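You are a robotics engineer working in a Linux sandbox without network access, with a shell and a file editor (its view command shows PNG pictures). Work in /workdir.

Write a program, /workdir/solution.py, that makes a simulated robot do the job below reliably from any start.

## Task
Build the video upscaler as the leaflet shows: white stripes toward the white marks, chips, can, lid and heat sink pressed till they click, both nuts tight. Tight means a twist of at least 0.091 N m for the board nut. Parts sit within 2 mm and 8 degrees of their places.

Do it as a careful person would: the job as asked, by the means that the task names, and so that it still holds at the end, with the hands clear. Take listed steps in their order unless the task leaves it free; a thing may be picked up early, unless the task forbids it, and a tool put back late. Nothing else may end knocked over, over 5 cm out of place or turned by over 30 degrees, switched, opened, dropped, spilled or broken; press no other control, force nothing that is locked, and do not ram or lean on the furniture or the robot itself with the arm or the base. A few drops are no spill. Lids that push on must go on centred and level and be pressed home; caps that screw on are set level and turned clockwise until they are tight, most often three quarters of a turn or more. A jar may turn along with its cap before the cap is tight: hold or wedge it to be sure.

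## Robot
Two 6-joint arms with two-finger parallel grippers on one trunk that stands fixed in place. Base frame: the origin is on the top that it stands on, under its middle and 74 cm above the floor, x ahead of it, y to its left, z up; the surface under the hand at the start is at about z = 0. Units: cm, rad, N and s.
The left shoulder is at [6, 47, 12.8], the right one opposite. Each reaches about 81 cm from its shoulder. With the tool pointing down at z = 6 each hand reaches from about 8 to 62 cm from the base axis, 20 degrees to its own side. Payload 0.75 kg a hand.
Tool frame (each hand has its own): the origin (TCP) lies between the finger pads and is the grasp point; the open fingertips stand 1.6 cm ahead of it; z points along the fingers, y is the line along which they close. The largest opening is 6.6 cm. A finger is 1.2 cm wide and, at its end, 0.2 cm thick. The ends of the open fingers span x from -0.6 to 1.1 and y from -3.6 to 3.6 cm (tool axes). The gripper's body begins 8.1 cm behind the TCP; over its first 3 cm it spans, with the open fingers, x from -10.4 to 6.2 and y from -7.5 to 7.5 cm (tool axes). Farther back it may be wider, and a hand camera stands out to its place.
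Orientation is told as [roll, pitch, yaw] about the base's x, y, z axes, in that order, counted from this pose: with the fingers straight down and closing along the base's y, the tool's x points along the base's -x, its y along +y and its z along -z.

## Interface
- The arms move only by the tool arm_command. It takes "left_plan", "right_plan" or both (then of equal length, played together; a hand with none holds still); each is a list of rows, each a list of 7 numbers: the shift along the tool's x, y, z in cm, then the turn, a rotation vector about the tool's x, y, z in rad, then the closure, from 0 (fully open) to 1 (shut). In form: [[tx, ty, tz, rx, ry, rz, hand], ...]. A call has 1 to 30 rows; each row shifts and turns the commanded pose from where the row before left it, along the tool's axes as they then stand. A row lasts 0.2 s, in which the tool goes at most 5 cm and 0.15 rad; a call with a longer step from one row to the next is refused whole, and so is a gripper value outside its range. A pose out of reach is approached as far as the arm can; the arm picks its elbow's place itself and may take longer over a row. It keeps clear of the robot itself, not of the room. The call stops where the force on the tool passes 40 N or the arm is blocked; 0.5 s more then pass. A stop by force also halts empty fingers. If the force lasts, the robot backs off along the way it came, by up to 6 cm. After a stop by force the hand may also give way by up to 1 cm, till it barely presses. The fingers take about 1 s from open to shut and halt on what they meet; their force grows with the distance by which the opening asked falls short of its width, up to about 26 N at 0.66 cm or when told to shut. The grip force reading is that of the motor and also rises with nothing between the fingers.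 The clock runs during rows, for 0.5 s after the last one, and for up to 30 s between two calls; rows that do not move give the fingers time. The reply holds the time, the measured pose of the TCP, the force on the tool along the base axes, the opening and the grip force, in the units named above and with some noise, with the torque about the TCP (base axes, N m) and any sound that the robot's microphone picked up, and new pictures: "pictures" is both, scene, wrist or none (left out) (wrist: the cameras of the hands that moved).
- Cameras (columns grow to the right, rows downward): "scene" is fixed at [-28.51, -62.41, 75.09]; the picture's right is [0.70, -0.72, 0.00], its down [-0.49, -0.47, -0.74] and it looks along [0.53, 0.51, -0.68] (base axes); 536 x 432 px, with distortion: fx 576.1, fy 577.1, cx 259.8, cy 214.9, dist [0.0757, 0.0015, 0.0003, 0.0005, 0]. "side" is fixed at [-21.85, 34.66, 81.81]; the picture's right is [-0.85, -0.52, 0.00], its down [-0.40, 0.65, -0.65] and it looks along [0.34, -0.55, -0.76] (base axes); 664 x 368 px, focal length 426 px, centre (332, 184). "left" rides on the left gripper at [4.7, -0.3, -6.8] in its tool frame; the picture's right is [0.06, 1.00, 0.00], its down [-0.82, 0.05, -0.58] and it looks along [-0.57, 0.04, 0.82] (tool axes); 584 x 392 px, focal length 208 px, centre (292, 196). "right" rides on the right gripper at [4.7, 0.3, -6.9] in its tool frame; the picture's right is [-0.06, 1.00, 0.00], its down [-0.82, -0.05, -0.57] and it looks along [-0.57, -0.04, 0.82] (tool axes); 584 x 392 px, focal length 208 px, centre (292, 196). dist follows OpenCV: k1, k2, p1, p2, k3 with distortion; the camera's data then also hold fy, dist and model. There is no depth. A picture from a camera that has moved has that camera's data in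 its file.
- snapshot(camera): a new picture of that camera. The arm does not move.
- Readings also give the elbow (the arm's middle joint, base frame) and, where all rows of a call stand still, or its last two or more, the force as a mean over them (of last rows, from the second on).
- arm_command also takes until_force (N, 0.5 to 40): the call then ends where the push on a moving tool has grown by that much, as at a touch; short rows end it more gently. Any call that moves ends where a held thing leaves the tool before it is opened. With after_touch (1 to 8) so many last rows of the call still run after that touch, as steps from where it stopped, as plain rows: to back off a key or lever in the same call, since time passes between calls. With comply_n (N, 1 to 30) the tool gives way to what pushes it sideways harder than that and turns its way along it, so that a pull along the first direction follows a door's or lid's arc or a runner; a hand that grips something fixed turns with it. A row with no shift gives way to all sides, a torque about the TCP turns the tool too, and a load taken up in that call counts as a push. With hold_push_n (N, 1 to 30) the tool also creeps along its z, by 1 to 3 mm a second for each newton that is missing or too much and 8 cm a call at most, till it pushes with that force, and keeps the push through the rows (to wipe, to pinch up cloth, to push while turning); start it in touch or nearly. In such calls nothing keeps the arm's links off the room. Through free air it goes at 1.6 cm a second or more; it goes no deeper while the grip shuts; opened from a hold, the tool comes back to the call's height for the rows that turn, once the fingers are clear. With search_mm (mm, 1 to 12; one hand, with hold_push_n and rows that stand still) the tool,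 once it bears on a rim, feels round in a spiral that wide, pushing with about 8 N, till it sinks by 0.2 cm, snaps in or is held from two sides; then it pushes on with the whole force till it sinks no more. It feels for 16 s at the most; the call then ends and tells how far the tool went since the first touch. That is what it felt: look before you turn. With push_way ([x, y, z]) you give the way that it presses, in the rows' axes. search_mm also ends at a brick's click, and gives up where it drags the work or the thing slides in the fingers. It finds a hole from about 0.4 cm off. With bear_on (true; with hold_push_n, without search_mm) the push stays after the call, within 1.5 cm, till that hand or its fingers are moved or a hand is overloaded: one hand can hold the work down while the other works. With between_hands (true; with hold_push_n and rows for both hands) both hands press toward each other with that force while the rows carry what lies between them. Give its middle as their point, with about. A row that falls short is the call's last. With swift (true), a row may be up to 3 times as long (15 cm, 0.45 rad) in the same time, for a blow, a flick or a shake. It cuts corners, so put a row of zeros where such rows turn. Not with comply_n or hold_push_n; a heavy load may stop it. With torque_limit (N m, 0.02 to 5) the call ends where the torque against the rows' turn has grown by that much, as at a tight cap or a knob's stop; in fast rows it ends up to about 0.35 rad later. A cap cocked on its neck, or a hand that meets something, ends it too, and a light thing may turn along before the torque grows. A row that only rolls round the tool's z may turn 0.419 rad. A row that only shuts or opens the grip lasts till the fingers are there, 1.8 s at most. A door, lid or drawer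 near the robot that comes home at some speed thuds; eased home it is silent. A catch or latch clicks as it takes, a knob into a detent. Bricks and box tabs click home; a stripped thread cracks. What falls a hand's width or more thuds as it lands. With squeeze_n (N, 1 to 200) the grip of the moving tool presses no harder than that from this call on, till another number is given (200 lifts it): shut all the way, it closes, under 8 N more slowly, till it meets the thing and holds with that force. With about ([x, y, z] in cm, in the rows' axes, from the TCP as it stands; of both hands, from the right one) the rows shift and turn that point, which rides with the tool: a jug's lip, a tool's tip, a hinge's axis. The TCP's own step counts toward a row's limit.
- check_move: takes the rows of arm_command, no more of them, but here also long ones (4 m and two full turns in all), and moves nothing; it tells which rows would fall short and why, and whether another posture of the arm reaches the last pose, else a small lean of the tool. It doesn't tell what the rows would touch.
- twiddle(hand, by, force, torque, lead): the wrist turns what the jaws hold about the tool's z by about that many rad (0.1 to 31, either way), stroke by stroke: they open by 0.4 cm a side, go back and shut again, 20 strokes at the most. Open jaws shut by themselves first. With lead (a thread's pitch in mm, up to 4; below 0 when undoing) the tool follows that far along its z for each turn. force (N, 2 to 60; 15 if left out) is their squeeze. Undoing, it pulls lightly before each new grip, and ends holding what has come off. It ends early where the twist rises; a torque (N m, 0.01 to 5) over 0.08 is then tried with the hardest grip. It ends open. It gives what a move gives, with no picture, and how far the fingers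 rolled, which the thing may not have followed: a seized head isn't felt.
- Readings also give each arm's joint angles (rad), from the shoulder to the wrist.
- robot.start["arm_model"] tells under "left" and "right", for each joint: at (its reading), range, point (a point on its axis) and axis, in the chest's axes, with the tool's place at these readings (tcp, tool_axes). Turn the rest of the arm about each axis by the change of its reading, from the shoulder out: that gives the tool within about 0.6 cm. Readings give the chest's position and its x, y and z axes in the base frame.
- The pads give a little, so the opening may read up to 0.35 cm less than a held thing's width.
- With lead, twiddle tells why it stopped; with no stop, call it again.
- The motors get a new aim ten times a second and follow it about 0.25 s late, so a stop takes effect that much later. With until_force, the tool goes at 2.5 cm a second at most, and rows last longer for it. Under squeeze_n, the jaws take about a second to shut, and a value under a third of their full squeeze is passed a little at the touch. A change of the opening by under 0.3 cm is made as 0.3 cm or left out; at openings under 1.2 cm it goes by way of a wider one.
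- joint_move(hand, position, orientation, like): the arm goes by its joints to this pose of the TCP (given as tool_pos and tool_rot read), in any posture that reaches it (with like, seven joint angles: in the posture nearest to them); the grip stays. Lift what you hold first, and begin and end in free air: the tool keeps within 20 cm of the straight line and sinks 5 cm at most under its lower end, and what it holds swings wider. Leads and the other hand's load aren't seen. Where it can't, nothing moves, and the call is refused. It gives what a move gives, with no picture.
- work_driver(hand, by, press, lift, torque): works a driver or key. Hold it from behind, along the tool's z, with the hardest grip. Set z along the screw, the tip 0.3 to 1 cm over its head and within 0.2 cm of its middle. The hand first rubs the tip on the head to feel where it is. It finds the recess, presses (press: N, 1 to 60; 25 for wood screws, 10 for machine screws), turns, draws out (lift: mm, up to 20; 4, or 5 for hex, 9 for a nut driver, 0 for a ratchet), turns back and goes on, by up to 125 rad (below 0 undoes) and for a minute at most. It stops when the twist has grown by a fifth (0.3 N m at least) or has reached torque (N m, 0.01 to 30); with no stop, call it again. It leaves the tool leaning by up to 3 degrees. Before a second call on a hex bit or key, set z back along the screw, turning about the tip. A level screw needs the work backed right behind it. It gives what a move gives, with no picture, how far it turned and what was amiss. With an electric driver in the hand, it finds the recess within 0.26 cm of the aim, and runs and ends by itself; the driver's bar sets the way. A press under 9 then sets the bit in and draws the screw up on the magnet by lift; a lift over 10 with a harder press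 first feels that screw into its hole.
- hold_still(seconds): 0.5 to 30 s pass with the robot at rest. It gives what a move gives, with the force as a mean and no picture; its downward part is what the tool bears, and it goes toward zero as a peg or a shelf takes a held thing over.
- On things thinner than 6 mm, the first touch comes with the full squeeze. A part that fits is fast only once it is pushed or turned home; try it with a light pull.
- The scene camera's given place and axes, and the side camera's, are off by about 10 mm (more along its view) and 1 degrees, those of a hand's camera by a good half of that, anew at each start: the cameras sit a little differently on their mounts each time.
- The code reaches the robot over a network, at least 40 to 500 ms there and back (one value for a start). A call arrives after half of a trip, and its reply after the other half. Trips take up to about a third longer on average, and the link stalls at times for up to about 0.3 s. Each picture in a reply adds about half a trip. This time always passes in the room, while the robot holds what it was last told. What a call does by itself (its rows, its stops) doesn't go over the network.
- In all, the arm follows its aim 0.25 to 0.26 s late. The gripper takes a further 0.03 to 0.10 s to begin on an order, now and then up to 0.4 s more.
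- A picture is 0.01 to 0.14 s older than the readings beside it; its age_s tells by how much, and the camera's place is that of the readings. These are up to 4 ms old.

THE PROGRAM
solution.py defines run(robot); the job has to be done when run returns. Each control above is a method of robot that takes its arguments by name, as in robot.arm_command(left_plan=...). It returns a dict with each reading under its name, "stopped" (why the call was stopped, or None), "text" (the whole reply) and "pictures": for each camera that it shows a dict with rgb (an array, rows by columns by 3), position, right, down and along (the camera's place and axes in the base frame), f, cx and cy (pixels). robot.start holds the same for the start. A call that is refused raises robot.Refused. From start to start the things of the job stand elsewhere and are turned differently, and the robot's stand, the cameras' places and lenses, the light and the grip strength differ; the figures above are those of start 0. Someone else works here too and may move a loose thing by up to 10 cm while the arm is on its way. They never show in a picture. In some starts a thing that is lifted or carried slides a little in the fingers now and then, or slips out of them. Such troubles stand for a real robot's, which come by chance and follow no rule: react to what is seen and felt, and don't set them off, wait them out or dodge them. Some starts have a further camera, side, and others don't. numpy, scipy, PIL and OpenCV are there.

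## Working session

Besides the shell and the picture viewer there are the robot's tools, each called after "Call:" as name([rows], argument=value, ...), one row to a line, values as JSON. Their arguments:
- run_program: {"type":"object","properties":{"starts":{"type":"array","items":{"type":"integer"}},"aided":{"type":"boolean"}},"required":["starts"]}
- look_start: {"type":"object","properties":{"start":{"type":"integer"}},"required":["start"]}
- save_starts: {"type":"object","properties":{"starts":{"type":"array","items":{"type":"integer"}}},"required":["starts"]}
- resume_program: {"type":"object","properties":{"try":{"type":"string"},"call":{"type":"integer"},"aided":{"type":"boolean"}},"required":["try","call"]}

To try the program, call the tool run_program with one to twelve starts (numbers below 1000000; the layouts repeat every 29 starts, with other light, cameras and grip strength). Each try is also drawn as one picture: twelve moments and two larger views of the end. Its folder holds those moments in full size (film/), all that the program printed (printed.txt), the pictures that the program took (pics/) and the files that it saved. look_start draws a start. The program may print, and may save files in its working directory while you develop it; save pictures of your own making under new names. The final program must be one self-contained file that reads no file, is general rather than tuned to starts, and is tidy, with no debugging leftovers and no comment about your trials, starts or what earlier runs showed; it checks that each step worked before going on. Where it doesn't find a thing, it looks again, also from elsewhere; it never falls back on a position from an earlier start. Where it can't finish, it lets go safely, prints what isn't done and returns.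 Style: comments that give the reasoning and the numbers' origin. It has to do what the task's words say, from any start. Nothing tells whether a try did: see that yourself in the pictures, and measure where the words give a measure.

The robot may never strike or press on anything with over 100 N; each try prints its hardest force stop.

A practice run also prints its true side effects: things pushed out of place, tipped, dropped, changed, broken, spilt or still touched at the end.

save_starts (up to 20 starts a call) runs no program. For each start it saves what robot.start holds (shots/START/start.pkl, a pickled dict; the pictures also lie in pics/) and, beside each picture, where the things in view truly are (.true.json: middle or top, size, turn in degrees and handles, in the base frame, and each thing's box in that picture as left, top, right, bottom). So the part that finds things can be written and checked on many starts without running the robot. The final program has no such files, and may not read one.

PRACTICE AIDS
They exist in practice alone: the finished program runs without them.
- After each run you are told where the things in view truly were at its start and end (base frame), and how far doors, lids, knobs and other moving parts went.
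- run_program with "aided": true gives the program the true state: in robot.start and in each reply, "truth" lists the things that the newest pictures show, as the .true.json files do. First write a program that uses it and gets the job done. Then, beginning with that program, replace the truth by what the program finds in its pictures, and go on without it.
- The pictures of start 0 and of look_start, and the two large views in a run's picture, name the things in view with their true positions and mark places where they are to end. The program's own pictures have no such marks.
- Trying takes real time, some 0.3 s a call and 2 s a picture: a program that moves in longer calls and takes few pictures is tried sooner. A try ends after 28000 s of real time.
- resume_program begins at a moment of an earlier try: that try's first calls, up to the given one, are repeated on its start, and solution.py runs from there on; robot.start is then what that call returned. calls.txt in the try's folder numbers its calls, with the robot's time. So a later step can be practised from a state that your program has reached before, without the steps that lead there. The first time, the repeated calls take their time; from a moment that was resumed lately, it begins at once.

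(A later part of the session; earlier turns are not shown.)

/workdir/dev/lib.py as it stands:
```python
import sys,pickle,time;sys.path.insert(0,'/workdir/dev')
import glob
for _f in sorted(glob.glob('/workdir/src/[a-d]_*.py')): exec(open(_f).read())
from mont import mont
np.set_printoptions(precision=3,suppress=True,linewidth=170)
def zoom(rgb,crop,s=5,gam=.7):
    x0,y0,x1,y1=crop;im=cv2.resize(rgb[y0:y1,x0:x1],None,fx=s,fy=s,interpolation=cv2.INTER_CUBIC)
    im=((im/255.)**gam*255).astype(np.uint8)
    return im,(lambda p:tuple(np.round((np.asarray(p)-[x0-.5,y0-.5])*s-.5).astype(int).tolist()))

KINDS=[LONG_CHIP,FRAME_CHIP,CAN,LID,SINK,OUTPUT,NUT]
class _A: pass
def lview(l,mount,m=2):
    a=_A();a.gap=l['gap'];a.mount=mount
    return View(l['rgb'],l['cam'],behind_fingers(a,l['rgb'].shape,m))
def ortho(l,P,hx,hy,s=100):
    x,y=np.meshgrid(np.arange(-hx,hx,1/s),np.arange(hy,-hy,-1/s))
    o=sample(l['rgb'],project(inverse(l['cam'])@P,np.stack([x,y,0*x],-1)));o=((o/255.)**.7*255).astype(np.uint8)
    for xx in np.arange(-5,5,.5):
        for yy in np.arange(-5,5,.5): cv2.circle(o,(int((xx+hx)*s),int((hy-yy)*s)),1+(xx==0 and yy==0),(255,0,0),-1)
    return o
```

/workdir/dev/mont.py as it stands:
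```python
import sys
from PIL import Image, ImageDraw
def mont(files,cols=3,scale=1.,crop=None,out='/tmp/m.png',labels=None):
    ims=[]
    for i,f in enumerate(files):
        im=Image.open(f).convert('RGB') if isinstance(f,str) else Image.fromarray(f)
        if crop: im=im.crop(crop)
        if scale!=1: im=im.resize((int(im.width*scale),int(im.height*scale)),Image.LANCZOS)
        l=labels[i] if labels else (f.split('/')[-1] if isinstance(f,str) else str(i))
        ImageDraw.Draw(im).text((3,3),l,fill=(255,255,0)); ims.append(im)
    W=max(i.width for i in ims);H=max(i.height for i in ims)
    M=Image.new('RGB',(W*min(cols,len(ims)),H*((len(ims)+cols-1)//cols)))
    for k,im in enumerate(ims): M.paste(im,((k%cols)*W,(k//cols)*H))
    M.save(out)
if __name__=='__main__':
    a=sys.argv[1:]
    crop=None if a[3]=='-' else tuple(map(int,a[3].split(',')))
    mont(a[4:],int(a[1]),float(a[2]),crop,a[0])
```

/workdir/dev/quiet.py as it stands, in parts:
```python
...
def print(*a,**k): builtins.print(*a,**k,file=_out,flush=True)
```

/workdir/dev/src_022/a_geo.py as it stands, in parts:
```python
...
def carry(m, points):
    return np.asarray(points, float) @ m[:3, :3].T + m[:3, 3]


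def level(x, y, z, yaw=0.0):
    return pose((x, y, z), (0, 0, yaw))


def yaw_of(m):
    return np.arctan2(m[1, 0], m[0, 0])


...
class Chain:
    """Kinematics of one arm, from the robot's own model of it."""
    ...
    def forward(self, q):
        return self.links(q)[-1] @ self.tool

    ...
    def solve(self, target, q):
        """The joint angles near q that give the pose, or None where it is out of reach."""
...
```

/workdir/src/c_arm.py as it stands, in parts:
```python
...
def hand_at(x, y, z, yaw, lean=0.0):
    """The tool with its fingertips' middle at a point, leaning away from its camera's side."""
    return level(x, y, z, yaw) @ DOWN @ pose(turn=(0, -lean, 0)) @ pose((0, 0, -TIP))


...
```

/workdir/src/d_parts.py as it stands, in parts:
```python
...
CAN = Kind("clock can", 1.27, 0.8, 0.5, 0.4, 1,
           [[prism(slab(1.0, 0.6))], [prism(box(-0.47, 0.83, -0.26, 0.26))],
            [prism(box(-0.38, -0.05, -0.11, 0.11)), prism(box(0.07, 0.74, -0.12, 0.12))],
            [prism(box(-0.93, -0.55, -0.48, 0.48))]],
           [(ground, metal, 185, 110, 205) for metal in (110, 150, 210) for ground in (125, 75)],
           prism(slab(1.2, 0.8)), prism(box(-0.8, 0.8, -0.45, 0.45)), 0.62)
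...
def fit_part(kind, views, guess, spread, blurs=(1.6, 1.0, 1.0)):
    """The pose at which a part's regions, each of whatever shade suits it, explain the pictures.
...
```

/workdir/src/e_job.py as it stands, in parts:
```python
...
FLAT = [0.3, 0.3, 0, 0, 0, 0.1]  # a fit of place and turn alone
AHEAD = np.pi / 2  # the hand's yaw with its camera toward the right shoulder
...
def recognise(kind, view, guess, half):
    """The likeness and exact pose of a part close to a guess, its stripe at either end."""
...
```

Call:
run_program(starts=[9,3,27,15], aided=true)

```text
start 9: the program ran to its end; ended at 1132 s after 903 calls; force stops 0; side effects: none; picture: runs/023_start9/film.png
truly, at the start (base frame, cm): upscaler board middle [13.3, 10.1, 1.7], turned -92.0 degrees; output board middle [8.4, -28.0, 1.1], turned -84.0 degrees; long scaler chip middle [16.1, -15.9, 1.2], turned -84.0 degrees; frame store chip middle [11.4, -15.4, 1.2], turned -84.0 degrees; frame store chip middle [6.9, -15.9, 1.2], turned -84.0 degrees; clock can middle [2.5, -16.2, 1.3], turned -84.0 degrees; shield lid middle [3.9, -22.1, 0.8], turned -84.0 degrees; heat sink middle [9.5, -21.4, 1.5], turned -84.0 degrees; board nut middle [17.1, -22.8, 1.0], turned -84.0 degrees; board nut middle [17.7, -28.0, 1.0], turned -84.0 degrees; chip tray middle [10.1, -21.6, 0.7], turned -84.0 degrees; leaflet middle [34.1, 0.7, 13.3], turned -89.0 degrees
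truly, at the end (base frame, cm): upscaler board middle [13.8, 9.1, 1.7], turned -86.0 degrees; output board middle [14.2, 2.4, 2.9], turned -86.0 degrees; long scaler chip middle [17.5, 14.4, 1.9], turned -86.0 degrees; frame store chip middle [13.4, 15.3, 1.9], turned -86.0 degrees; frame store chip middle [9.4, 15.1, 1.9], turned -86.0 degrees; clock can middle [9.6, 9.2, 2.0], turned -86.0 degrees; shield lid middle [13.6, 9.3, 1.8], turned -86.0 degrees; heat sink middle [18.1, 8.0, 2.9], turned -86.0 degrees; board nut middle [18.6, 2.6, 3.0], turned -89.0 degrees; board nut middle [9.9, 2.1, 3.0], turned -92.0 degrees; chip tray middle [10.2, -22.1, 0.7], turned -84.0 degrees; leaflet middle [39.5, -1.0, 13.3], turned -82.0 degrees

start 3: the program ran to its end; ended at 1184 s after 954 calls; force stops 0; side effects: none; picture: runs/023_start3/film.png
truly, at the start (base frame, cm): upscaler board middle [18.8, 2.0, 1.7], turned -87.0 degrees; output board middle [12.8, -31.6, 1.1], turned -89.0 degrees; long scaler chip middle [21.6, -20.2, 1.2], turned -89.0 degrees; frame store chip middle [17.0, -19.3, 1.2], turned -89.0 degrees; frame store chip middle [12.4, -19.4, 1.2], turned -89.0 degrees; clock can middle [8.0, -19.2, 1.3], turned -89.0 degrees; shield lid middle [8.9, -25.2, 0.8], turned -89.0 degrees; heat sink middle [14.5, -25.1, 1.5], turned -89.0 degrees; board nut middle [21.9, -27.2, 1.0], turned -89.0 degrees; board nut middle [22.0, -32.4, 1.0], turned -89.0 degrees; chip tray middle [15.1, -25.3, 0.7], turned -89.0 degrees; leaflet middle [41.7, -1.9, 13.3], turned -91.0 degrees
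truly, at the end (base frame, cm): upscaler board middle [18.3, 0.5, 1.7], turned -88.0 degrees; output board middle [18.4, -6.2, 2.9], turned -88.0 degrees; long scaler chip middle [22.1, 5.7, 1.9], turned -88.0 degrees; frame store chip middle [18.1, 6.7, 1.9], turned -88.0 degrees; frame store chip middle [14.1, 6.6, 1.9], turned -88.0 degrees; clock can middle [14.1, 0.8, 2.0], turned -87.0 degrees; shield lid middle [18.1, 0.7, 1.8], turned -88.0 degrees; heat sink middle [22.5, -0.7, 2.9], turned -88.0 degrees; board nut middle [22.9, -6.1, 3.0], turned -85.0 degrees; board nut middle [14.1, -6.4, 3.0], turned -93.0 degrees; chip tray middle [15.3, -25.1, 0.7], turned -89.0 degrees; leaflet middle [41.7, -1.9, 13.3], turned -91.0 degrees

start 27: the program ran to its end; ended at 453 s after 354 calls; force stops 0; side effects: up base is still touched; up memory is still touched; picture: runs/023_start27/film.png
truly, at the start (base frame, cm): upscaler board middle [13.7, 7.4, 1.7], turned -85.0 degrees; output board middle [6.1, -27.8, 1.1], turned -84.0 degrees; long scaler chip middle [13.9, -15.8, 1.2], turned -84.0 degrees; frame store chip middle [9.2, -15.2, 1.2], turned -84.0 degrees; frame store chip middle [4.7, -15.7, 1.2], turned -84.0 degrees; clock can middle [0.3, -16.0, 1.3], turned -84.0 degrees; shield lid middle [1.7, -21.8, 0.8], turned -84.0 degrees; heat sink middle [7.2, -21.3, 1.5], turned -84.0 degrees; board nut middle [14.8, -22.7, 1.0], turned -84.0 degrees; board nut middle [15.4, -27.9, 1.0], turned -84.0 degrees; chip tray middle [7.9, -21.4, 0.7], turned -84.0 degrees; leaflet middle [36.5, 4.4, 13.3], turned -96.0 degrees
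truly, at the end (base frame, cm): upscaler board middle [16.2, 2.0, 1.7], turned -79.0 degrees; output board middle [6.1, -27.8, 1.1], turned -84.0 degrees; long scaler chip middle [19.2, 7.7, 1.9], turned -79.0 degrees; frame store chip middle [15.0, 8.1, 1.9], turned -79.0 degrees; frame store chip middle [11.1, 7.4, 2.0], turned -79.0 degrees; clock can middle [0.3, -16.0, 1.3], turned -84.0 degrees; shield lid middle [1.7, -21.8, 0.8], turned -84.0 degrees; heat sink middle [7.2, -21.3, 1.5], turned -84.0 degrees; board nut middle [14.8, -22.7, 1.0], turned -84.0 degrees; board nut middle [15.4, -27.9, 1.0], turned -84.0 degrees; leaflet middle [36.5, 4.4, 13.3], turned -96.0 degrees; chip tray middle [7.9, -21.4, 0.7], turned -84.0 degrees

start 15: the program ran to its end; ended at 1347 s after 971 calls; force stops 0; side effects: none; picture: runs/023_start15/film.png
truly, at the start (base frame, cm): upscaler board middle [13.9, 4.3, 1.7], turned -94.0 degrees; output board middle [7.2, -27.6, 1.1], turned -94.0 degrees; long scaler chip middle [17.0, -17.1, 1.2], turned -94.0 degrees; frame store chip middle [12.5, -15.7, 1.2], turned -94.0 degrees; frame store chip middle [7.9, -15.4, 1.2], turned -94.0 degrees; clock can middle [3.5, -14.9, 1.3], turned -94.0 degrees; shield lid middle [3.9, -20.9, 0.8], turned -94.0 degrees; heat sink middle [9.5, -21.3, 1.5], turned -94.0 degrees; board nut middle [16.7, -24.1, 1.0], turned -94.0 degrees; board nut middle [16.3, -29.2, 1.0], turned -94.0 degrees; leaflet middle [35.8, 4.5, 13.3], turned -93.0 degrees; chip tray middle [10.0, -21.6, 0.7], turned -94.0 degrees
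truly, at the end (base frame, cm): upscaler board middle [14.8, 3.7, 1.7], turned -93.0 degrees; output board middle [14.5, -3.0, 2.9], turned -94.0 degrees; long scaler chip middle [19.1, 8.5, 1.9], turned -93.0 degrees; frame store chip middle [15.2, 9.9, 1.9], turned -93.0 degrees; frame store chip middle [11.2, 10.1, 1.9], turned -93.0 degrees; clock can middle [10.7, 4.3, 2.0], turned -93.0 degrees; shield lid middle [14.7, 3.9, 1.8], turned -93.0 degrees; heat sink middle [19.0, 2.1, 2.9], turned -93.0 degrees; board nut middle [18.9, -3.3, 3.0], turned -96.0 degrees; board nut middle [10.1, -2.8, 3.0], turned -96.0 degrees; chip tray middle [10.1, -21.5, 0.7], turned -94.0 degrees; leaflet middle [35.8, 4.5, 13.3], turned -93.0 degrees
```

```bash
cd /workdir; cat > dev/s.sh <<'EOF'
# short view of a run's dbg
for r in "$@"; do echo "#### $r"; grep -E '^(==|Trouble|Stopped|Not done|All parts|END|survey|cramped|  TRUTH|  nut h|Traceback|.*Error)|EXTRA.*stopped|EXTRA.*thud' runs/$r/dbg.txt | cut -c1-230 | awk '/^==/{printf "%s(%s) ",substr($2,1,2),$NF;next}{print}'; done
EOF
sh dev/s.sh 023_start9 023_start3 023_start15; cut -c1-250 runs/023_start27/dbg.txt | sed -n '/== frame/,$p' | tail -n +14
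```

```text
#### 023_start9
survey 7 0.15 0.67 [ 0.     0.006 -0.002 -0.006 -0.02   0.011] [ 0.046 -0.23   0.122  0.003  0.013 -0.001] [13.879 10.123  1.4   -0.    -0.    -1.613]
lo(28.9) cramped 11.475839545563318 0.42913083017442943 0.25 [ 3. -9.  0.]
cramped 1.354743541664 0.25167020251981853 1.0 [ 1.  -0.5  0. ]
fr(179.9) fr(248.1) cl(315.3) Trouble: the fingers do not get round the clock can
  TRUTH 356.4 [('upscal', [15.4, 1.4, 1.7], -86.0, 0), ('clock ', [2.4, -16.2, 1.3], -83.0, 0)]
sh(468.1) he(536.3) ou(623.6) bo(673.5)    EXTRA 838.0 None stopped in row 7 (right hand): the torque grew by the amount asked; the commanded pose is now the measured one
  nut height -0.02 0.167
bo(879.7)    EXTRA 1056.9 None stopped in row 7 (right hand): the torque grew by the amount asked; the commanded pose is now the measured one
  nut height -0.03 0.143
All parts are fitted.
END 1131.8
#### 023_start3
survey 7 0.17 0.73 [-0.     0.005 -0.002  0.004  0.017  0.062] [-0.636  0.022 -0.56   0.01   0.009 -0.001] [18.411  2.036  1.4    0.     0.    -1.518]
lo(29.6) cramped 1.5812829555671897 0.0010011137149561478 0.0 [-0.5 -1.5  0. ]
fr(144.2) fr(215.9) cl(289.4) Trouble: the clock can does not enter its seat
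  TRUTH 442.5 [('upscal', [18.5, 0.7, 1.7], -88.0, 0), ('clock ', [14.4, 1.1, 3.2], -86.0, 0)]
sh(550.6) he(597.9) ou(681.0) bo(727.3)    EXTRA 900.5 None stopped in row 5 (right hand): the torque grew by the amount asked; the commanded pose is now the measured one
  nut height -0.06 0.168
bo(945.4)    EXTRA 1127.0 None stopped in row 5 (right hand): the torque grew by the amount asked; the commanded pose is now the measured one
  nut height -0.01 0.167
All parts are fitted.
END 1184.2
#### 023_start15
survey 7 0.15 0.63 [-0.     0.001  0.001 -0.004  0.015  0.035] [-0.08  -0.274  1.087 -0.    -0.001 -0.   ] [13.601  4.263  1.4   -0.    -0.    -1.647]
lo(40.9) cramped 6.548545801302584 0.017570205152797058 1.8189894e-14 [ 3. -4.  0.]
fr(144.3) fr(220.0) cl(302.5) Trouble: the clock can does not enter its seat
  TRUTH 470.9 [('upscal', [15.8, 0.7, 1.7], -91.0, 0), ('clock ', [11.5, 1.3, 3.3], -93.0, 0)]
sh(589.4) he(673.8) ou(765.6) bo(818.8)    EXTRA 1008.5 None stopped in row 7 (right hand): the torque grew by the amount asked; the commanded pose is now the measured one
  nut height -0.02 0.142
bo(1059.1)    EXTRA 1254.3 None stopped in row 6 (right hand): the torque grew by the amount asked; the commanded pose is now the measured one
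  nut height -0.01 0.143
All parts are fitted.
END 1346.7
 measure 0.92 [  8.514 -14.975   1.55 ] -84.2
 measure 0.93 [  8.505 -15.01    1.55 ] -84.0
 crossed 0.92 [  8.495 -14.949   1.44 ]
  down 10  (1 -9 137|2) (2 -14 114|2) (2 -15 106|2) (1 -4 94|2) (3 2 74|2) (2 7 62|2) (-3 15 55|2) (-6 8 45|1) (-5 6 34|3) (-4 8 18|2) (2 3 0|2) [-4.  2. -3.]
 pick z 1.44 closing [-0.017  0.097  0.002] held [-0.006  0.054  0.018  0.001 -0.005  0.007] 0.95 1.5
  board 20 [-0.02   0.015  0.016  0.006 -0.     0.   ]
  in hand [-0.004  0.01   0.003] 0.84 1.5
  down 14  (2 5 123|0) (-7 -15 90|-1) (-7 -14 80|0) (-4 -12 62|-0) (-6 -6 48|1) (-5 -6 37|-0) (2 -2 25|0) (-1 1 16|0) (1 2 10|1) (0 3 10|4) (1 4 9|6) (1 4 9|12) [ 9. -1. -0.]
  board 22 [-0.057  0.011  0.003  0.005  0.    -0.   ]
  down 13 1 -1 122|-0) (0 5 115|1) (1 15 106|1) (0 18 95|2) (-1 6 66|1) (0 3 53|1) (-2 2 45|2) (-3 -7 19|3) (-2 -7 19|4) (-2 -5 19|5) (-3 -2 19|7) (-3 -2 18|10) [-5. -0. -0.]
   EXTRA 328.7 snap None
  press  (-4 -2 18|10) (-4 -1 17|14) (-4 -1 17|16) (-3 -1 17|18) (-2 -2 14|19) (-3 -6 10|25) 0.1 [-0.6  -2.9  24.53] 1
== frame store chip 334.7
cramped 1.4182899393455255 0.5090323009327733 1.75 [1.  0.5 0. ]
  board 45 [ 0.025  0.007  0.035  0.008 -0.001  0.001]
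  down 14 7|-1) (7 10 117|1) (9 27 116|0) (9 19 99|1) (-2 2 73|1) (-5 0 60|1) (-5 2 54|2) (-4 5 50|2) (-3 9 48|2) (-2 0 34|2) (-1 -1 30|2) (-3 4 14|2) (3 7 3|2) [-15.   2.   3.]
slide gap 2.58
find_board 55 [15.279  2.387  1.458  0.006 -0.005 -1.368]
cramped 1.248502095972146 0.7556105716982344 1.25 [0.5 0.  0. ]
 cand frame store chip 
 cand frame store chip 0.91 [  4.  -15.5] -84 | 0.84 [  4.1 -15.7] -84 | 0.78 [  6.2 -20.5] -84 | 0.74 [  6.3 -20.3] -84 | 0.70 [  6.8 -21.9] 103
 measure 0.90 [  3.933 -15.496   1.55 ] -83.7
 measure 0.93 [  3.933 -15.542   1.55 ] -83.8
 crossed 0.91 [  3.922 -15.462   1.401]
  down 10  (-23 9 129|2) (4 -6 107|0) (5 -13 90|1) (5 -4 83|2) (3 -3 73|2) (-1 -2 65|2) (-5 8 49|2) (-5 9 40|2) (-3 1 24|2) (-2 4 9|2) (-2 4 3|2) [-1.  2.  4.]
 pick z 1.40 closing [-0.014  0.062 -0.007] held [-0.01   0.067  0.089 -0.004 -0.005 -0.003] 0.93 1.5
  board 42 [ 0.036  0.044  0.029  0.007 -0.002 -0.   ]
  in hand [-0.001  0.003 -0.001] 0.94 1.5
  down 35 143|1) (3 0 120|2) (3 2 116|2) (2 -2 94|2) (2 -6 71|1) (2 -3 69|1) (0 -1 60|2) (0 4 39|2) (-7 4 32|2) (-2 7 19|2) (-1 4 14|6) (-1 4 14|8) (-1 3 14|12) [-11.  -4.   1.]
Traceback (most recent call last):
  File "solution.py", line 1228, in run
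    action()
    ~~~~~~^^
  File "solution.py", line 1210, in build
    self.persist(lambda: self.fit(step), 6)
    ~~~~~~~~~~~~^^^^^^^^^^^^^^^^^^^^^^^^^^^
  File "solution.py", line 1195, in persist
    return action()
  File "solution.py", line 1210, in <lambda>
    self.persist(lambda: self.fit(step), 6)
                         ~~~~~~~~^^^^^^
  File "solution.py", line 1185, in fit
    arm.let_go(kind.width + SPARE, kind.depth + 1.8)
    ~~~~~~~~~~^^^^^^^^^^^^^^^^^^^^^^^^^^^^^^^^^^^^^^
  File "solution.py", line 506, in let_go
    self.push(3 - self.force[2])
    ~~~~~~~~~^^^^^^^^^^^^^^^^^^^
  File "solution.py", line 452, in push
    return self.play(self.rows(self.chain.forward(q + torque / STIFF), pace=0.3) + self.rest(2))
                                                  ~~^~~~~~~~~~~~~~~~
TypeError: unsupported operand type(s) for +: 'NoneType' and 'float'

Traceback (most recent call last):
  File "solution.py", line 1228, in run
    action()
    ~~~~~~^^
  File "solution.py", line 1219, in withdraw
    self.put_down()
    ~~~~~~~~~~~~~^^
  File "solution.py", line 1083, in put_down
    arm.let_go(arm.gap + SPARE, 3)
    ~~~~~~~~~~^^^^^^^^^^^^^^^^^^^^
  File "solution.py", line 506, in let_go
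    self.push(3 - self.force[2])
    ~~~~~~~~~^^^^^^^^^^^^^^^^^^^
  File "solution.py", line 452, in push
    return self.play(self.rows(self.chain.forward(q + torque / STIFF), pace=0.3) + self.rest(2))
                                                  ~~^~~~~~~~~~~~~~~~
TypeError: unsupported operand type(s) for +: 'NoneType' and 'float'

Not done: frame store chip, clock can, shield lid, heat sink, output board, board nut, board nut
END 453.3
```

```bash
cd /workdir; for r in 9 3 15; do echo "## $r"; sed -n '/== clock/,/== shield/p' runs/023_start$r/dbg.txt | grep -v '^ measure' | sed -E 's/^(  down [0-9]+) .*(.{95})$/\1 \2/' | cut -c1-170; done; tail -5 runs/023_start27/calls.txt | cut -c1-300
```

```text
## 9
== clock can 315.3
 cand clock can 0.77 [29.3 -9.2] -84 | 0.74 [ 12.5 -30.2] 8 | 0.71 [ 11.9 -25.7] 0 | 0.70 [  4.9 -20.8] -170 | 0.69 [ 8.9 -9.1] -179
 crossed 0.57 [ 31.163 -11.023   1.205]
 cand clock can 0.73 [ 12.5 -30.3] 8 | 0.72 [  7.5 -16.6] 94 | 0.71 [ 11.8 -25.7] 8 | 0.70 [  4.9 -20.9] -170 | 0.70 [ 11.8 -24.9] 8
 crossed 0.77 [ 12.33  -30.063   0.499]
  down 8 4|2) (5 1 91|1) (-2 6 87|1) (-2 8 73|2) (-2 -2 56|3) (-1 1 47|3) (-2 11 45|16) [-11.   1.  -4.]
Trouble: the fingers do not get round the clock can
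  TRUTH 356.4 [('upscal', [15.4, 1.4, 1.7], -86.0, 0), ('clock ', [2.4, -16.2, 1.3], -83.0, 0)]
  reset [ 0.337 -0.124  0.051  0.001 -0.002 -0.002] None
 cand clock can 
 cand clock can 0.72 [ 11.9 -25.9] 8 | 0.71 [ 12.4 -30.5] 8 | 0.71 [  2.9 -16.7] -84 | 0.69 [  4.9 -21.4] -170 | 0.69 [ 11.9 -25.2] 8
 crossed 0.68 [ 11.842 -24.997   0.33 ]
 crossed 0.69 [ 12.088 -30.206   0.276]
 crossed 0.73 [  3.035 -16.679   1.869]
  down 11 2) (5 -1 70|2) (4 -5 61|2) (3 -4 54|2) (5 1 38|2) (1 5 16|2) (-6 7 12|3) (-6 -1 4|2) [1. 0. 0.]
 pick z 1.87 closing [ 0.041  0.086 -0.021] held [ 0.     0.202  0.072  0.006  0.003 -0.023] 0.44 1.15
  board 33 [-0.06   0.023  0.028 -0.002 -0.001 -0.   ]
  in hand [-0.024 -0.018 -0.001] 0.53 1.15
  down 15 9|9) (6 8 38|10) (6 7 38|11) (11 -1 22|3) (11 1 13|8) (11 1 13|9) (11 1 12|13) [-17.   2.  11.]
  board 40 [-0.036 -0.072  0.016 -0.003 -0.002 -0.003]
  down 15 9|2) (1 3 50|1) (1 4 39|1) (0 -2 19|2) (0 2 10|5) (0 6 9|8) (1 7 8|12) (1 6 8|13) [-6. -2. -0.]
   EXTRA 462.8 snap None
  press  (1 6 8|13) (1 6 8|16) (1 5 7|16) (0 4 5|18) (3 3 -3|21) -0.03 [ 0.77  1.88 21.44] 1
== shield lid 468.1
## 3
== clock can 289.4
 cand clock can 0.84 [  7.6 -19.2] -84 | 0.77 [  7.5 -19.1] -93 | 0.77 [1.7 0.1] 68 | 0.73 [ 22.2 -14.9] -170 | 0.73 [  7.5 -19.2] -93
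 crossed 0.83 [  7.63  -19.151   1.765]
  down 11  (11 8 79|3) (-6 1 65|2) (-9 2 53|2) (-6 2 38|2) (-7 0 27|2) (1 2 13|3) (3 7 0|2) [-2.  4.  2.]
 pick z 1.76 closing [ 0.065 -0.066 -0.04 ] held [ 0.093 -0.187  0.07  -0.004 -0.004 -0.041] 0.7 1.15
  board 38 [-0.009  0.002  0.    -0.002  0.001  0.001]
  in hand [-0.021 -0.002  0.002] 0.77 1.15
  down 13  77|2) (0 17 71|3) (0 11 59|2) (0 4 34|6) (0 4 34|10) (-1 4 33|9) (-2 4 30|14) [-14.  -4.   3.]
  board 37 [-0.001 -0.016  0.002 -0.002  0.001 -0.001]
  in hand [-0.011 -0.003 -0.001] 0.79 1.15
  down 21 |3) (-4 -2 68|2) (-5 -2 54|2) (-4 3 40|2) (-6 2 32|8) (-6 2 32|9) (-6 2 32|13) [-10.  -1.  -1.]
  board 35 [ 0.004  0.001  0.008 -0.003 -0.    -0.001]
  in hand [-0.024 -0.007 -0.001] 0.77 1.15
  down 22 3 68|1) (2 -4 49|1) (4 -1 39|1) (5 3 31|7) (5 3 31|11) (5 4 31|12) (6 5 30|14) [-12.   3.   5.]
  board 37 [ 0.025  0.012 -0.006 -0.003  0.001  0.001]
  in hand [-0.026 -0.004 -0.   ] 0.78 1.15
  down 21  80|2) (3 4 65|2) (5 -5 48|2) (4 -3 38|2) (3 -5 29|8) (3 -5 29|8) (3 -5 29|11) [-16.   3.  -1.]
  board 35 [-0.035  0.002 -0.007 -0.002  0.     0.   ]
  in hand [-0.01  -0.004  0.001] 0.77 1.15
  down 22 63|2) (0 5 54|2) (2 -6 31|2) (2 -6 30|9) (2 -6 30|9) (2 -5 30|10) (2 -5 30|12) [-11.  -1.   4.]
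  board 35 [ 0.005 -0.01   0.021 -0.002  0.001 -0.001]
  in hand [-0.015 -0.006 -0.002] 0.77 1.15
  down 21 4|2) (-1 1 62|2) (-2 1 53|2) (-1 8 37|2) (-2 0 28|8) (-2 0 28|10) (-2 0 28|13) [-10.   3.   3.]
Trouble: the clock can does not enter its seat
  TRUTH 442.5 [('upscal', [18.5, 0.7, 1.7], -88.0, 0), ('clock ', [14.4, 1.1, 3.2], -86.0, 0)]
  down 18 44|3) (-2 6 30|2) (-5 -3 17|2) (-3 -2 6|2) (-3 -2 -1|9) (-1 8 -3|11) (-1 9 -4|17) [-1. -1. -5.]
  reset [ 0.01   0.02   0.03  -0.    -0.    -0.002] None
 cand clock can 
 cand clock can 0.82 [  7.8 -19. ] -84 | 0.81 [  7.8 -18.9] -93 | 0.77 [1.6 0. ] 77 | 0.76 [  7.8 -18.9] -84 | 0.74 [ 16.6 -18.9] -84
 crossed 0.83 [  7.804 -18.963   1.803]
  down 11 4 7 76|2) (-5 4 60|2) (-4 -3 45|2) (-3 1 30|1) (-3 3 26|1) (-4 8 15|2) (0 6 -5|2) [-3. -1. -4.]
 pick z 1.80 closing [ 0.022  0.058 -0.016] held [ 0.011  0.003  0.117 -0.004 -0.003 -0.016] 0.9 1.15
  board 38 [ 0.002 -0.002 -0.013 -0.003  0.002 -0.   ]
  in hand [ 0.008 -0.006 -0.   ] 0.92 1.15
  down 15 ) (3 0 51|3) (3 -2 33|3) (2 1 26|3) (1 0 17|4) (1 0 16|9) (1 0 16|11) (1 0 15|15) [-3. -4. -8.]
  board 45 [ 0.017  0.019 -0.011 -0.003 -0.     0.   ]
  down 12 52|2) (0 -3 35|2) (-3 4 24|2) (-3 9 20|2) (-4 10 12|4) (-4 13 11|7) (-4 13 11|11) [-5.  2.  1.]
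   EXTRA 545.8 snap None
  press  (-3 13 9|13) (-3 12 9|12) (-4 9 0|13) -0.0 [-0.4  -1.72 13.25] 1
== shield lid 550.6
## 15
== clock can 302.5
 cand clock can 0.79 [  3.2 -14.9] -93 | 0.78 [  3.1 -14.8] -93 | 0.74 [  3.4 -13.4] 77 | 0.73 [ 25.1 -15.8] 0 | 0.73 [29.3 -4.1] 85
 crossed 0.78 [  3.305 -14.913   1.817]
  down 11 ) (4 5 64|2) (4 3 55|2) (5 -2 43|3) (5 -1 33|2) (4 2 9|2) (3 1 7|2) (-6 -2 -11|2) [-6. -1. -5.]
 pick z 1.82 closing [0.063 0.074 0.04 ] held [ 0.011  0.193  0.209  0.004 -0.004  0.035] 0.5 1.15
  board 30 [ 0.021 -0.022 -0.019 -0.     0.001 -0.001]
  in hand [ 0.013  0.    -0.009] 0.47 1.15
  down 13  14 70|1) (1 3 48|1) (1 3 45|7) (2 3 44|9) (2 3 44|12) (2 3 43|11) (4 5 41|15) [-10.   1.   0.]
  board 29 [-0.011  0.05  -0.026  0.     0.002  0.   ]
  in hand [ 0.048  0.009 -0.007] 0.51 1.15
  down 21 |2) (-1 -6 56|1) (-1 -3 44|7) (-1 -3 44|7) (-1 -3 44|8) (-1 -1 43|10) (0 5 37|10) [-6.  2. -1.]
  board 31 [-0.005 -0.019 -0.018  0.     0.     0.002]
  in hand [ 0.028  0.009 -0.005] 0.52 1.15
  down 19 3 89|2) (-2 0 78|2) (-5 4 62|3) (-7 -4 48|1) (-6 1 38|2) (-6 1 36|7) (-6 1 35|12) [-4.  1.  6.]
  board 30 [-0.005  0.005 -0.019 -0.     0.001 -0.001]
  in hand [ 0.038  0.008 -0.003] 0.52 1.15
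  down 20 78|2) (-2 -6 66|1) (-4 -1 54|2) (-4 0 49|3) (-5 0 36|6) (-5 0 36|10) (-6 1 35|13) [-8. -5.  7.]
  board 30 [-0.015 -0.005 -0.005  0.     0.001 -0.001]
  in hand [ 0.037  0.008 -0.001] 0.51 1.15
  down 20 ) (1 -1 74|2) (-9 -3 51|2) (-10 -5 37|5) (-10 -5 37|6) (-9 0 35|10) (-7 -1 35|12) [-3.  2.  4.]
  board 31 [ 0.005  0.006 -0.008 -0.     0.001  0.002]
  in hand [ 0.023  0.006 -0.003] 0.51 1.15
  down 20 69|2) (-3 -12 47|2) (-2 -5 43|2) (-1 -5 33|5) (0 -4 33|9) (0 -2 32|9) (-1 2 33|9) [-6.  4.  1.]
Trouble: the clock can does not enter its seat
  TRUTH 470.9 [('upscal', [15.8, 0.7, 1.7], -91.0, 0), ('clock ', [11.5, 1.3, 3.3], -93.0, 0)]
  down 17 0 46|3) (6 1 30|1) (6 0 16|2) (6 1 6|2) (1 -1 -9|3) (1 -1 -11|10) (0 1 -12|14) [-16.  -2.   7.]
  reset [ 0.1    0.01   0.141 -0.003 -0.002  0.002] None
 cand clock can 
 cand clock can 0.77 [  3.2 -14.7] -93 | 0.73 [ 12.2 -16.2] 85 | 0.73 [ 25.1 -15.7] 0 | 0.72 [  3.3 -13.1] 77 | 0.72 [29.5 -4.1] 85
 crossed 0.78 [  3.232 -14.727   1.762]
  down 10 -1 -5 82|1) (3 -1 71|2) (3 -9 53|2) (2 -6 32|1) (1 -4 25|2) (2 -1 17|1) (1 7 1|2) [-3. -1. -6.]
 pick z 1.76 closing [ 0.022  0.037 -0.006] held [ 0.016  0.015  0.163  0.     0.004 -0.011] 0.8 1.15
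  board 29 [ 0.013 -0.025 -0.013 -0.001  0.001  0.001]
  in hand [-0.     0.001 -0.002] 0.78 1.15
  down 14 (5 -7 38|2) (4 0 34|1) (4 0 30|2) (4 -2 16|2) (4 -2 13|5) (2 0 12|11) (3 3 11|12) [-4. -3. -2.]
  board 38 [-0.001  0.002 -0.003 -0.001  0.001 -0.   ]
  down 12 8 35|2) (-3 -8 31|2) (15 -5 19|1) (12 -3 10|4) (12 -1 9|5) (11 2 9|8) (10 7 7|11) [-5.  1.  8.]
   EXTRA 583.9 snap None
  press  (11 6 6|12) (11 6 5|13) (10 5 -3|16) -0.03 [ 0.48 -3.98 16.18] 1
== shield lid 589.4
350 449.8 s arm_command
351 450.6 s arm_command
352 451.5 s arm_command
353 452.4 s arm_command
354 453.3 s arm_command
```

```bash
cd /workdir; cat > dev/v5.py <<'EOF'
exec(open('dev/lib.py').read())
ims=[];labs=[]
for run in ('023_start9','023_start3','023_start15'):
    LOG,board,_,off,mount=pickle.load(open('runs/%s/log.pkl'%run,'rb'))
    for i,l in enumerate(LOG):
        if l['tag']=='clock can' and l['tool'][2,3]<3.6 and l['gap']<1.4:
            print(run,i,l['tool'][:3,3],LOG[i-1]['tool'][:3,3],[(u['centre'],u['yaw']) for u in l['truth'] if u['name']=='clock can'])
            for j in (i-1,i,i+1):
                c=(262,160,332,250) if j>=i else (262,185,332,275)
                ims.append(zoom(LOG[j]['rgb'],c,3,1)[0]);labs.append('%s %d'%(run[-3:],j))
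mont(ims,6,1.,out='dev/o.png',labels=labs)
EOF
python3 dev/v5.py
```

```text
023_start9 55 [  2.959 -17.026   2.999] [  3.144 -16.756   5.281] [([2.4, -16.7, 1.3], -84.0)]
023_start3 33 [  7.749 -19.426   2.895] [  7.546 -19.288   5.356] [([8.1, -19.2, 1.3], -89.0)]
023_start3 47 [  7.858 -19.276   2.885] [  7.814 -19.038   5.327] [([8.3, -19.0, 1.3], -89.0)]
023_start15 33 [  3.162 -15.259   2.808] [  3.267 -15.213   5.158] [([3.5, -14.8, 1.3], -95.0)]
023_start15 47 [  3.223 -15.029   2.8  ] [  3.237 -14.914   5.128] [([3.5, -14.7, 1.3], -96.0)]
```

View /workdir/dev/o.png

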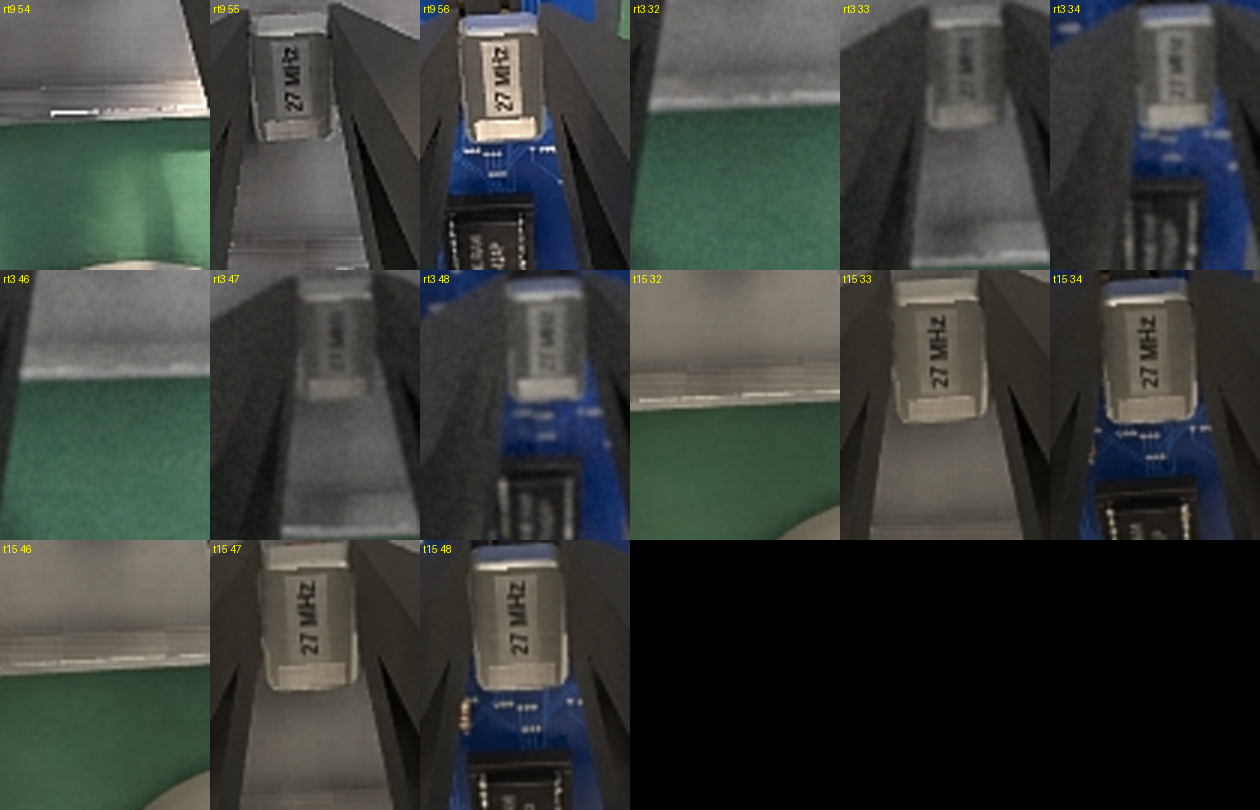

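```bash
cd /workdir; cat > dev/v6.py <<'EOF'
exec(open('dev/lib.py').read());exec(open('src/e_job.py').read())
st=pickle.load(open('shots/27/start.pkl','rb'));ch=Chain(st,'right')
LOG,board,_,off,mount=pickle.load(open('runs/023_start27/log.pkl','rb'))
print(off,ch.points[0])
for i,l in enumerate(LOG):
    if l['tool'][1,3]>3: print(i,l['tag'][:6],l['tool'][:3,3],l['q'],np.linalg.norm(l['tool'][:2,3]-ch.points[0,:2]).round(1),np.linalg.norm(ch.forward(l['q'])[:2,3]-ch.points[0,:2]).round(1))
for z in (3.5,5.5,8):
  for r in np.arange(52,62,1):
    q=ch.solve(hand_at(10,-47+r,z-1.6,AHEAD),LOG[-1]['q']);print(z,r,None if q is None else q[2].round(2),end=' | ')
  print()
LOG,board,_,off,mount=pickle.load(open('runs/023_start9/log.pkl','rb'))
print(off)
for i,l in enumerate(LOG):
    if l['tag']=='clock can' and l['tool'][2,3]<8 and l['gap']>2:
        T=l['tool'];v=lview(l,mount)
        for z in (.4,1.7):
            g=level(*T[:2,3],z,yaw_of(T));s,P=recognise(CAN,v,g,1.8);P,e=fit_part(CAN,[v],P,FLAT)
            print(i,z,T[:3,3],round(s,2),P[:2,3],round(e,2),fit_part.dbg[3].ravel()[:5].round())
EOF
python3 dev/v6.py; grep -E "survey|cramped|find_b" runs/023_start27/dbg.txt
```

```text
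[-0.    -0.012 -0.002  0.03   0.039  0.041] [  6.   -46.99   7.99]
1 survey [15.8   4.15  8.35] [ 1.382  0.63   1.115 -0.002  1.395 -0.194] 52.1 52.1
6 survey [18.628  3.358 10.359] [ 1.411  0.803  0.783 -0.262  1.722 -0.897] 51.9 52.7
24 long s [18.066  6.839  4.818] [ 1.348  0.809  0.932 -0.024  1.38  -0.43 ] 55.2 55.8
25 long s [18.102  7.152  6.049] [ 1.351  0.804  0.901 -0.029  1.405 -0.437] 55.5 56.1
43 frame  [13.945  7.475  4.887] [ 1.425  0.805  0.936 -0.027  1.383 -0.367] 55.0 55.7
44 frame  [13.933  7.86   5.978] [ 1.428  0.802  0.906 -0.031  1.402 -0.371] 55.4 56.1
3.5 52 1.19 | 3.5 53 1.12 | 3.5 54 1.05 | 3.5 55 0.96 | 3.5 56 0.87 | 3.5 57 0.77 | 3.5 58 0.64 | 3.5 59 0.45 | 3.5 60 None | 3.5 61 None | 
5.5 52 1.16 | 5.5 53 1.09 | 5.5 54 1.01 | 5.5 55 0.93 | 5.5 56 0.83 | 5.5 57 0.72 | 5.5 58 0.57 | 5.5 59 0.31 | 5.5 60 None | 5.5 61 None | 
8 52 1.11 | 8 53 1.04 | 8 54 0.96 | 8 55 0.87 | 8 56 0.76 | 8 57 0.64 | 8 58 0.45 | 8 59 None | 8 60 None | 8 61 None | 
[ 0.     0.006 -0.002 -0.006 -0.02   0.011]
36 0.4 [28.467 -5.583  6.919] 0.65 [28.479 -4.676] 0.23 [-87.   8.   1.   5. 293.]
36 1.7 [28.467 -5.583  6.919] 0.66 [28.5   -5.157] 0.23 [-152.    7.    1.    5.  357.]
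37 0.4 [ 30.583 -10.765   5.547] 0.59 [ 31.517 -11.792] 0.71 [ 1881.    18.    56.    17. -1740.]
37 1.7 [ 30.583 -10.765   5.547] 0.56 [ 31.121 -11.335] 0.6 [ 755.  133.  -50.   84. -666.]
42 0.4 [  8.981 -30.296   7.045] 0.53 [ 10.605 -31.682] 0.96 [ 500.    5.   -0.    1. -358.]
42 1.7 [  8.981 -30.296   7.045] 0.52 [  9.078 -31.792] 0.97 [ 397.    8.   -2.    7. -268.]
43 0.4 [ 12.342 -29.677   5.333] 0.77 [ 12.32  -30.074] 0.9 [ 509.    2.    3.  -15. -275.]
43 1.7 [ 12.342 -29.677   5.333] 0.76 [ 12.987 -29.997] 0.84 [ 3137.     3.     4.   -11. -2903.]
44 0.4 [ 12.656 -29.94    2.148] 0.78 [ 14.473 -29.696] 0.62 [ 4376.     0.     0.    -7. -4134.]
44 1.7 [ 12.656 -29.94    2.148] 0.74 [ 11.648 -30.409] 0.93 [-353.    3.   -2.   48.  479.]
49 0.4 [  8.779 -26.365   7.028] 0.58 [  7.743 -25.853] 0.88 [ 14.   2.   2.   0. 126.]
49 1.7 [  8.779 -26.365   7.028] 0.67 [  8.97  -28.222] 0.75 [-475.   -1.    2. -235.  674.]
50 0.4 [ 12.489 -25.191   5.362] 0.68 [ 11.99  -25.007] 0.82 [ 99.   2.  -1.   3. 145.]
50 1.7 [ 12.489 -25.191   5.362] 0.68 [ 12.655 -24.983] 0.85 [311.   2.  -0.   4. -68.]
51 0.4 [  9.373 -30.832   7.058] 0.54 [ 11.043 -32.059] 0.96 [ 261.    3.    2.    5. -106.]
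51 1.7 [  9.373 -30.832   7.058] 0.51 [  9.041 -32.12 ] 0.96 [ 315.    2.    1.    2. -168.]
52 0.4 [ 12.678 -30.477   5.395] 0.69 [ 12.148 -30.218] 0.95 [315.   1.   3. -25. -78.]
52 1.7 [ 12.678 -30.477   5.395] 0.77 [ 12.815 -30.42 ] 0.95 [1052.    2.    1.  -31. -812.]
53 0.4 [  2.717 -13.509   7.108] 0.56 [  1.187 -12.743] 0.8 [-230.   -3.    3.   46.  390.]
53 1.7 [  2.717 -13.509   7.108] 0.57 [  1.293 -13.343] 0.81 [-163.   -3.    1.   43.  326.]
54 0.4 [  3.144 -16.756   5.281] 0.7 [  2.988 -15.943] 0.56 [  72.  100. -126.   83.   25.]
54 1.7 [  3.144 -16.756   5.281] 0.73 [  3.029 -16.592] 0.73 [-1610.   100.  -108.    95.  1698.]
57 0.4 [11.854  1.225  6.187] 0.8 [11.668  2.797] 0.57 [ 1192.   152.  -158.   122. -1044.]
57 1.7 [11.854  1.225  6.187] 0.83 [11.683  2.051] 0.72 [-1094.   174.  -160.   136.  1219.]
find_board 40 [13.21   8.565  0.449  0.058 -0.021 -1.447]
survey 7 0.23 0.69 [-0.    -0.012 -0.002  0.03   0.039  0.041] [-0.572  0.272 -0.248  0.003  0.008 -0.006] [12.69   7.779  1.4    0.     0.    -1.477]
cramped 9.78064933189996 1.2273472208520726 1.0 [ 3.5 -6.   0. ]
find_board 52 [14.945  1.947  1.417  0.007 -0.008 -1.399]
cramped 2.4966308982608325 1.730857501322273 1.25 [1. 0. 0.]
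find_board 52 [14.975  1.987  1.437  0.008 -0.002 -1.396]
cramped 2.256673022533267 1.4183504013555712 1.5 [1. 0. 0.]
find_board 55 [15.085  2.04   1.431  0.004 -0.002 -1.386]
cramped 2.1862727978638308 1.3482501810984555 2.0 [1. 0. 0.]
find_board 53 [15.144  2.026  1.429  0.008 -0.006 -1.381]
cramped 1.4182899393455255 0.5090323009327733 1.75 [1.  0.5 0. ]
find_board 55 [15.279  2.387  1.458  0.006 -0.005 -1.368]
cramped 1.248502095972146 0.7556105716982344 1.25 [0.5 0.  0. ]
```

```bash
cd /workdir; cat > dev/v7.py <<'EOF'
exec(open('dev/lib.py').read())
import json
for s in range(29):
    T={}
    for f in glob.glob('shots/%d/pics/*.true.json'%s):
        d=json.load(open(f));d=d if isinstance(d,list) else d.get('things',d)
        for u in d: T[u['name']]=u
    u=T['leaflet'];P=level(*u['centre'][:2],0,np.radians(u['yaw']));a,b=np.array(u['size'][:2])/2
    c=carry(P,[(a,-b,0),(-a,-b,0)])[:,:2]
    t=T['chip tray'];Q=level(*t['centre'][:2],0,np.radians(t['yaw']));a,b=np.array(t['size'][:2])/2
    tc=carry(Q,[(a,b,0),(-a,b,0)])[:,:2]
    if s==0: print(u,t)
    print(s,c.round(0).ravel(),tc.round(0).ravel(),T['upscaler board']['centre'][:2],T['upscaler board']['yaw'],end=' ;; ' if s%2==0 else '\n')
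LOG=pickle.load(open('runs/023_start9/log.pkl','rb'))[0];last=None
for i,l in enumerate(LOG):
    for u in l['truth']:
        if u['name']=='leaflet' and u['centre']!=last: last=u['centre'];print(i,l['tag'],l['tool'][:3,3],last)
EOF
python3 dev/v7.py
```

```text
{'name': 'leaflet', 'centre': [40.8, -3.0, 13.3], 'size': [42.0, 19.3, 26.5], 'yaw': -91.0, 'tilt': 0, 'foot_top_z': [0.0, 26.5], 'box': [0, 108, 472, 392]} {'name': 'chip tray', 'centre': [11.6, -25.4, 0.7], 'size': [22.2, 21.2, 1.3], 'yaw': -103.0, 'tilt': 0, 'foot_top_z': [0.0, 1.3], 'box': [0, 0, 119, 44]}
0 [ 31. -24.  32.  18.] [ 19. -39.  24. -17.] [17.9, 5.4] -117.0 ;; 1 [ 31. -20.  34.  22.] [ 23. -38.  25. -16.] [17.3, 3.8] -72.0
2 [ 30. -24.  30.  18.] [ 24. -36.  24. -14.] [18.4, -0.2] -75.0 ;; 3 [ 32. -23.  32.  19.] [ 26. -36.  26. -14.] [18.8, 2.0] -87.0
4 [ 30. -20.  32.  22.] [ 25. -36.  24. -13.] [15.8, 0.1] -96.0 ;; 5 [ 31. -24.  36.  18.] [ 23. -34.  21. -12.] [17.1, 1.5] -91.0Traceback (most recent call last):
  File "/workdir/dev/v7.py", line 8, in <module>
    u=T['leaflet'];P=level(*u['centre'][:2],0,np.radians(u['yaw']));a,b=np.array(u['size'][:2])/2
      ~^^^^^^^^^^^
KeyError: 'leaflet'
```

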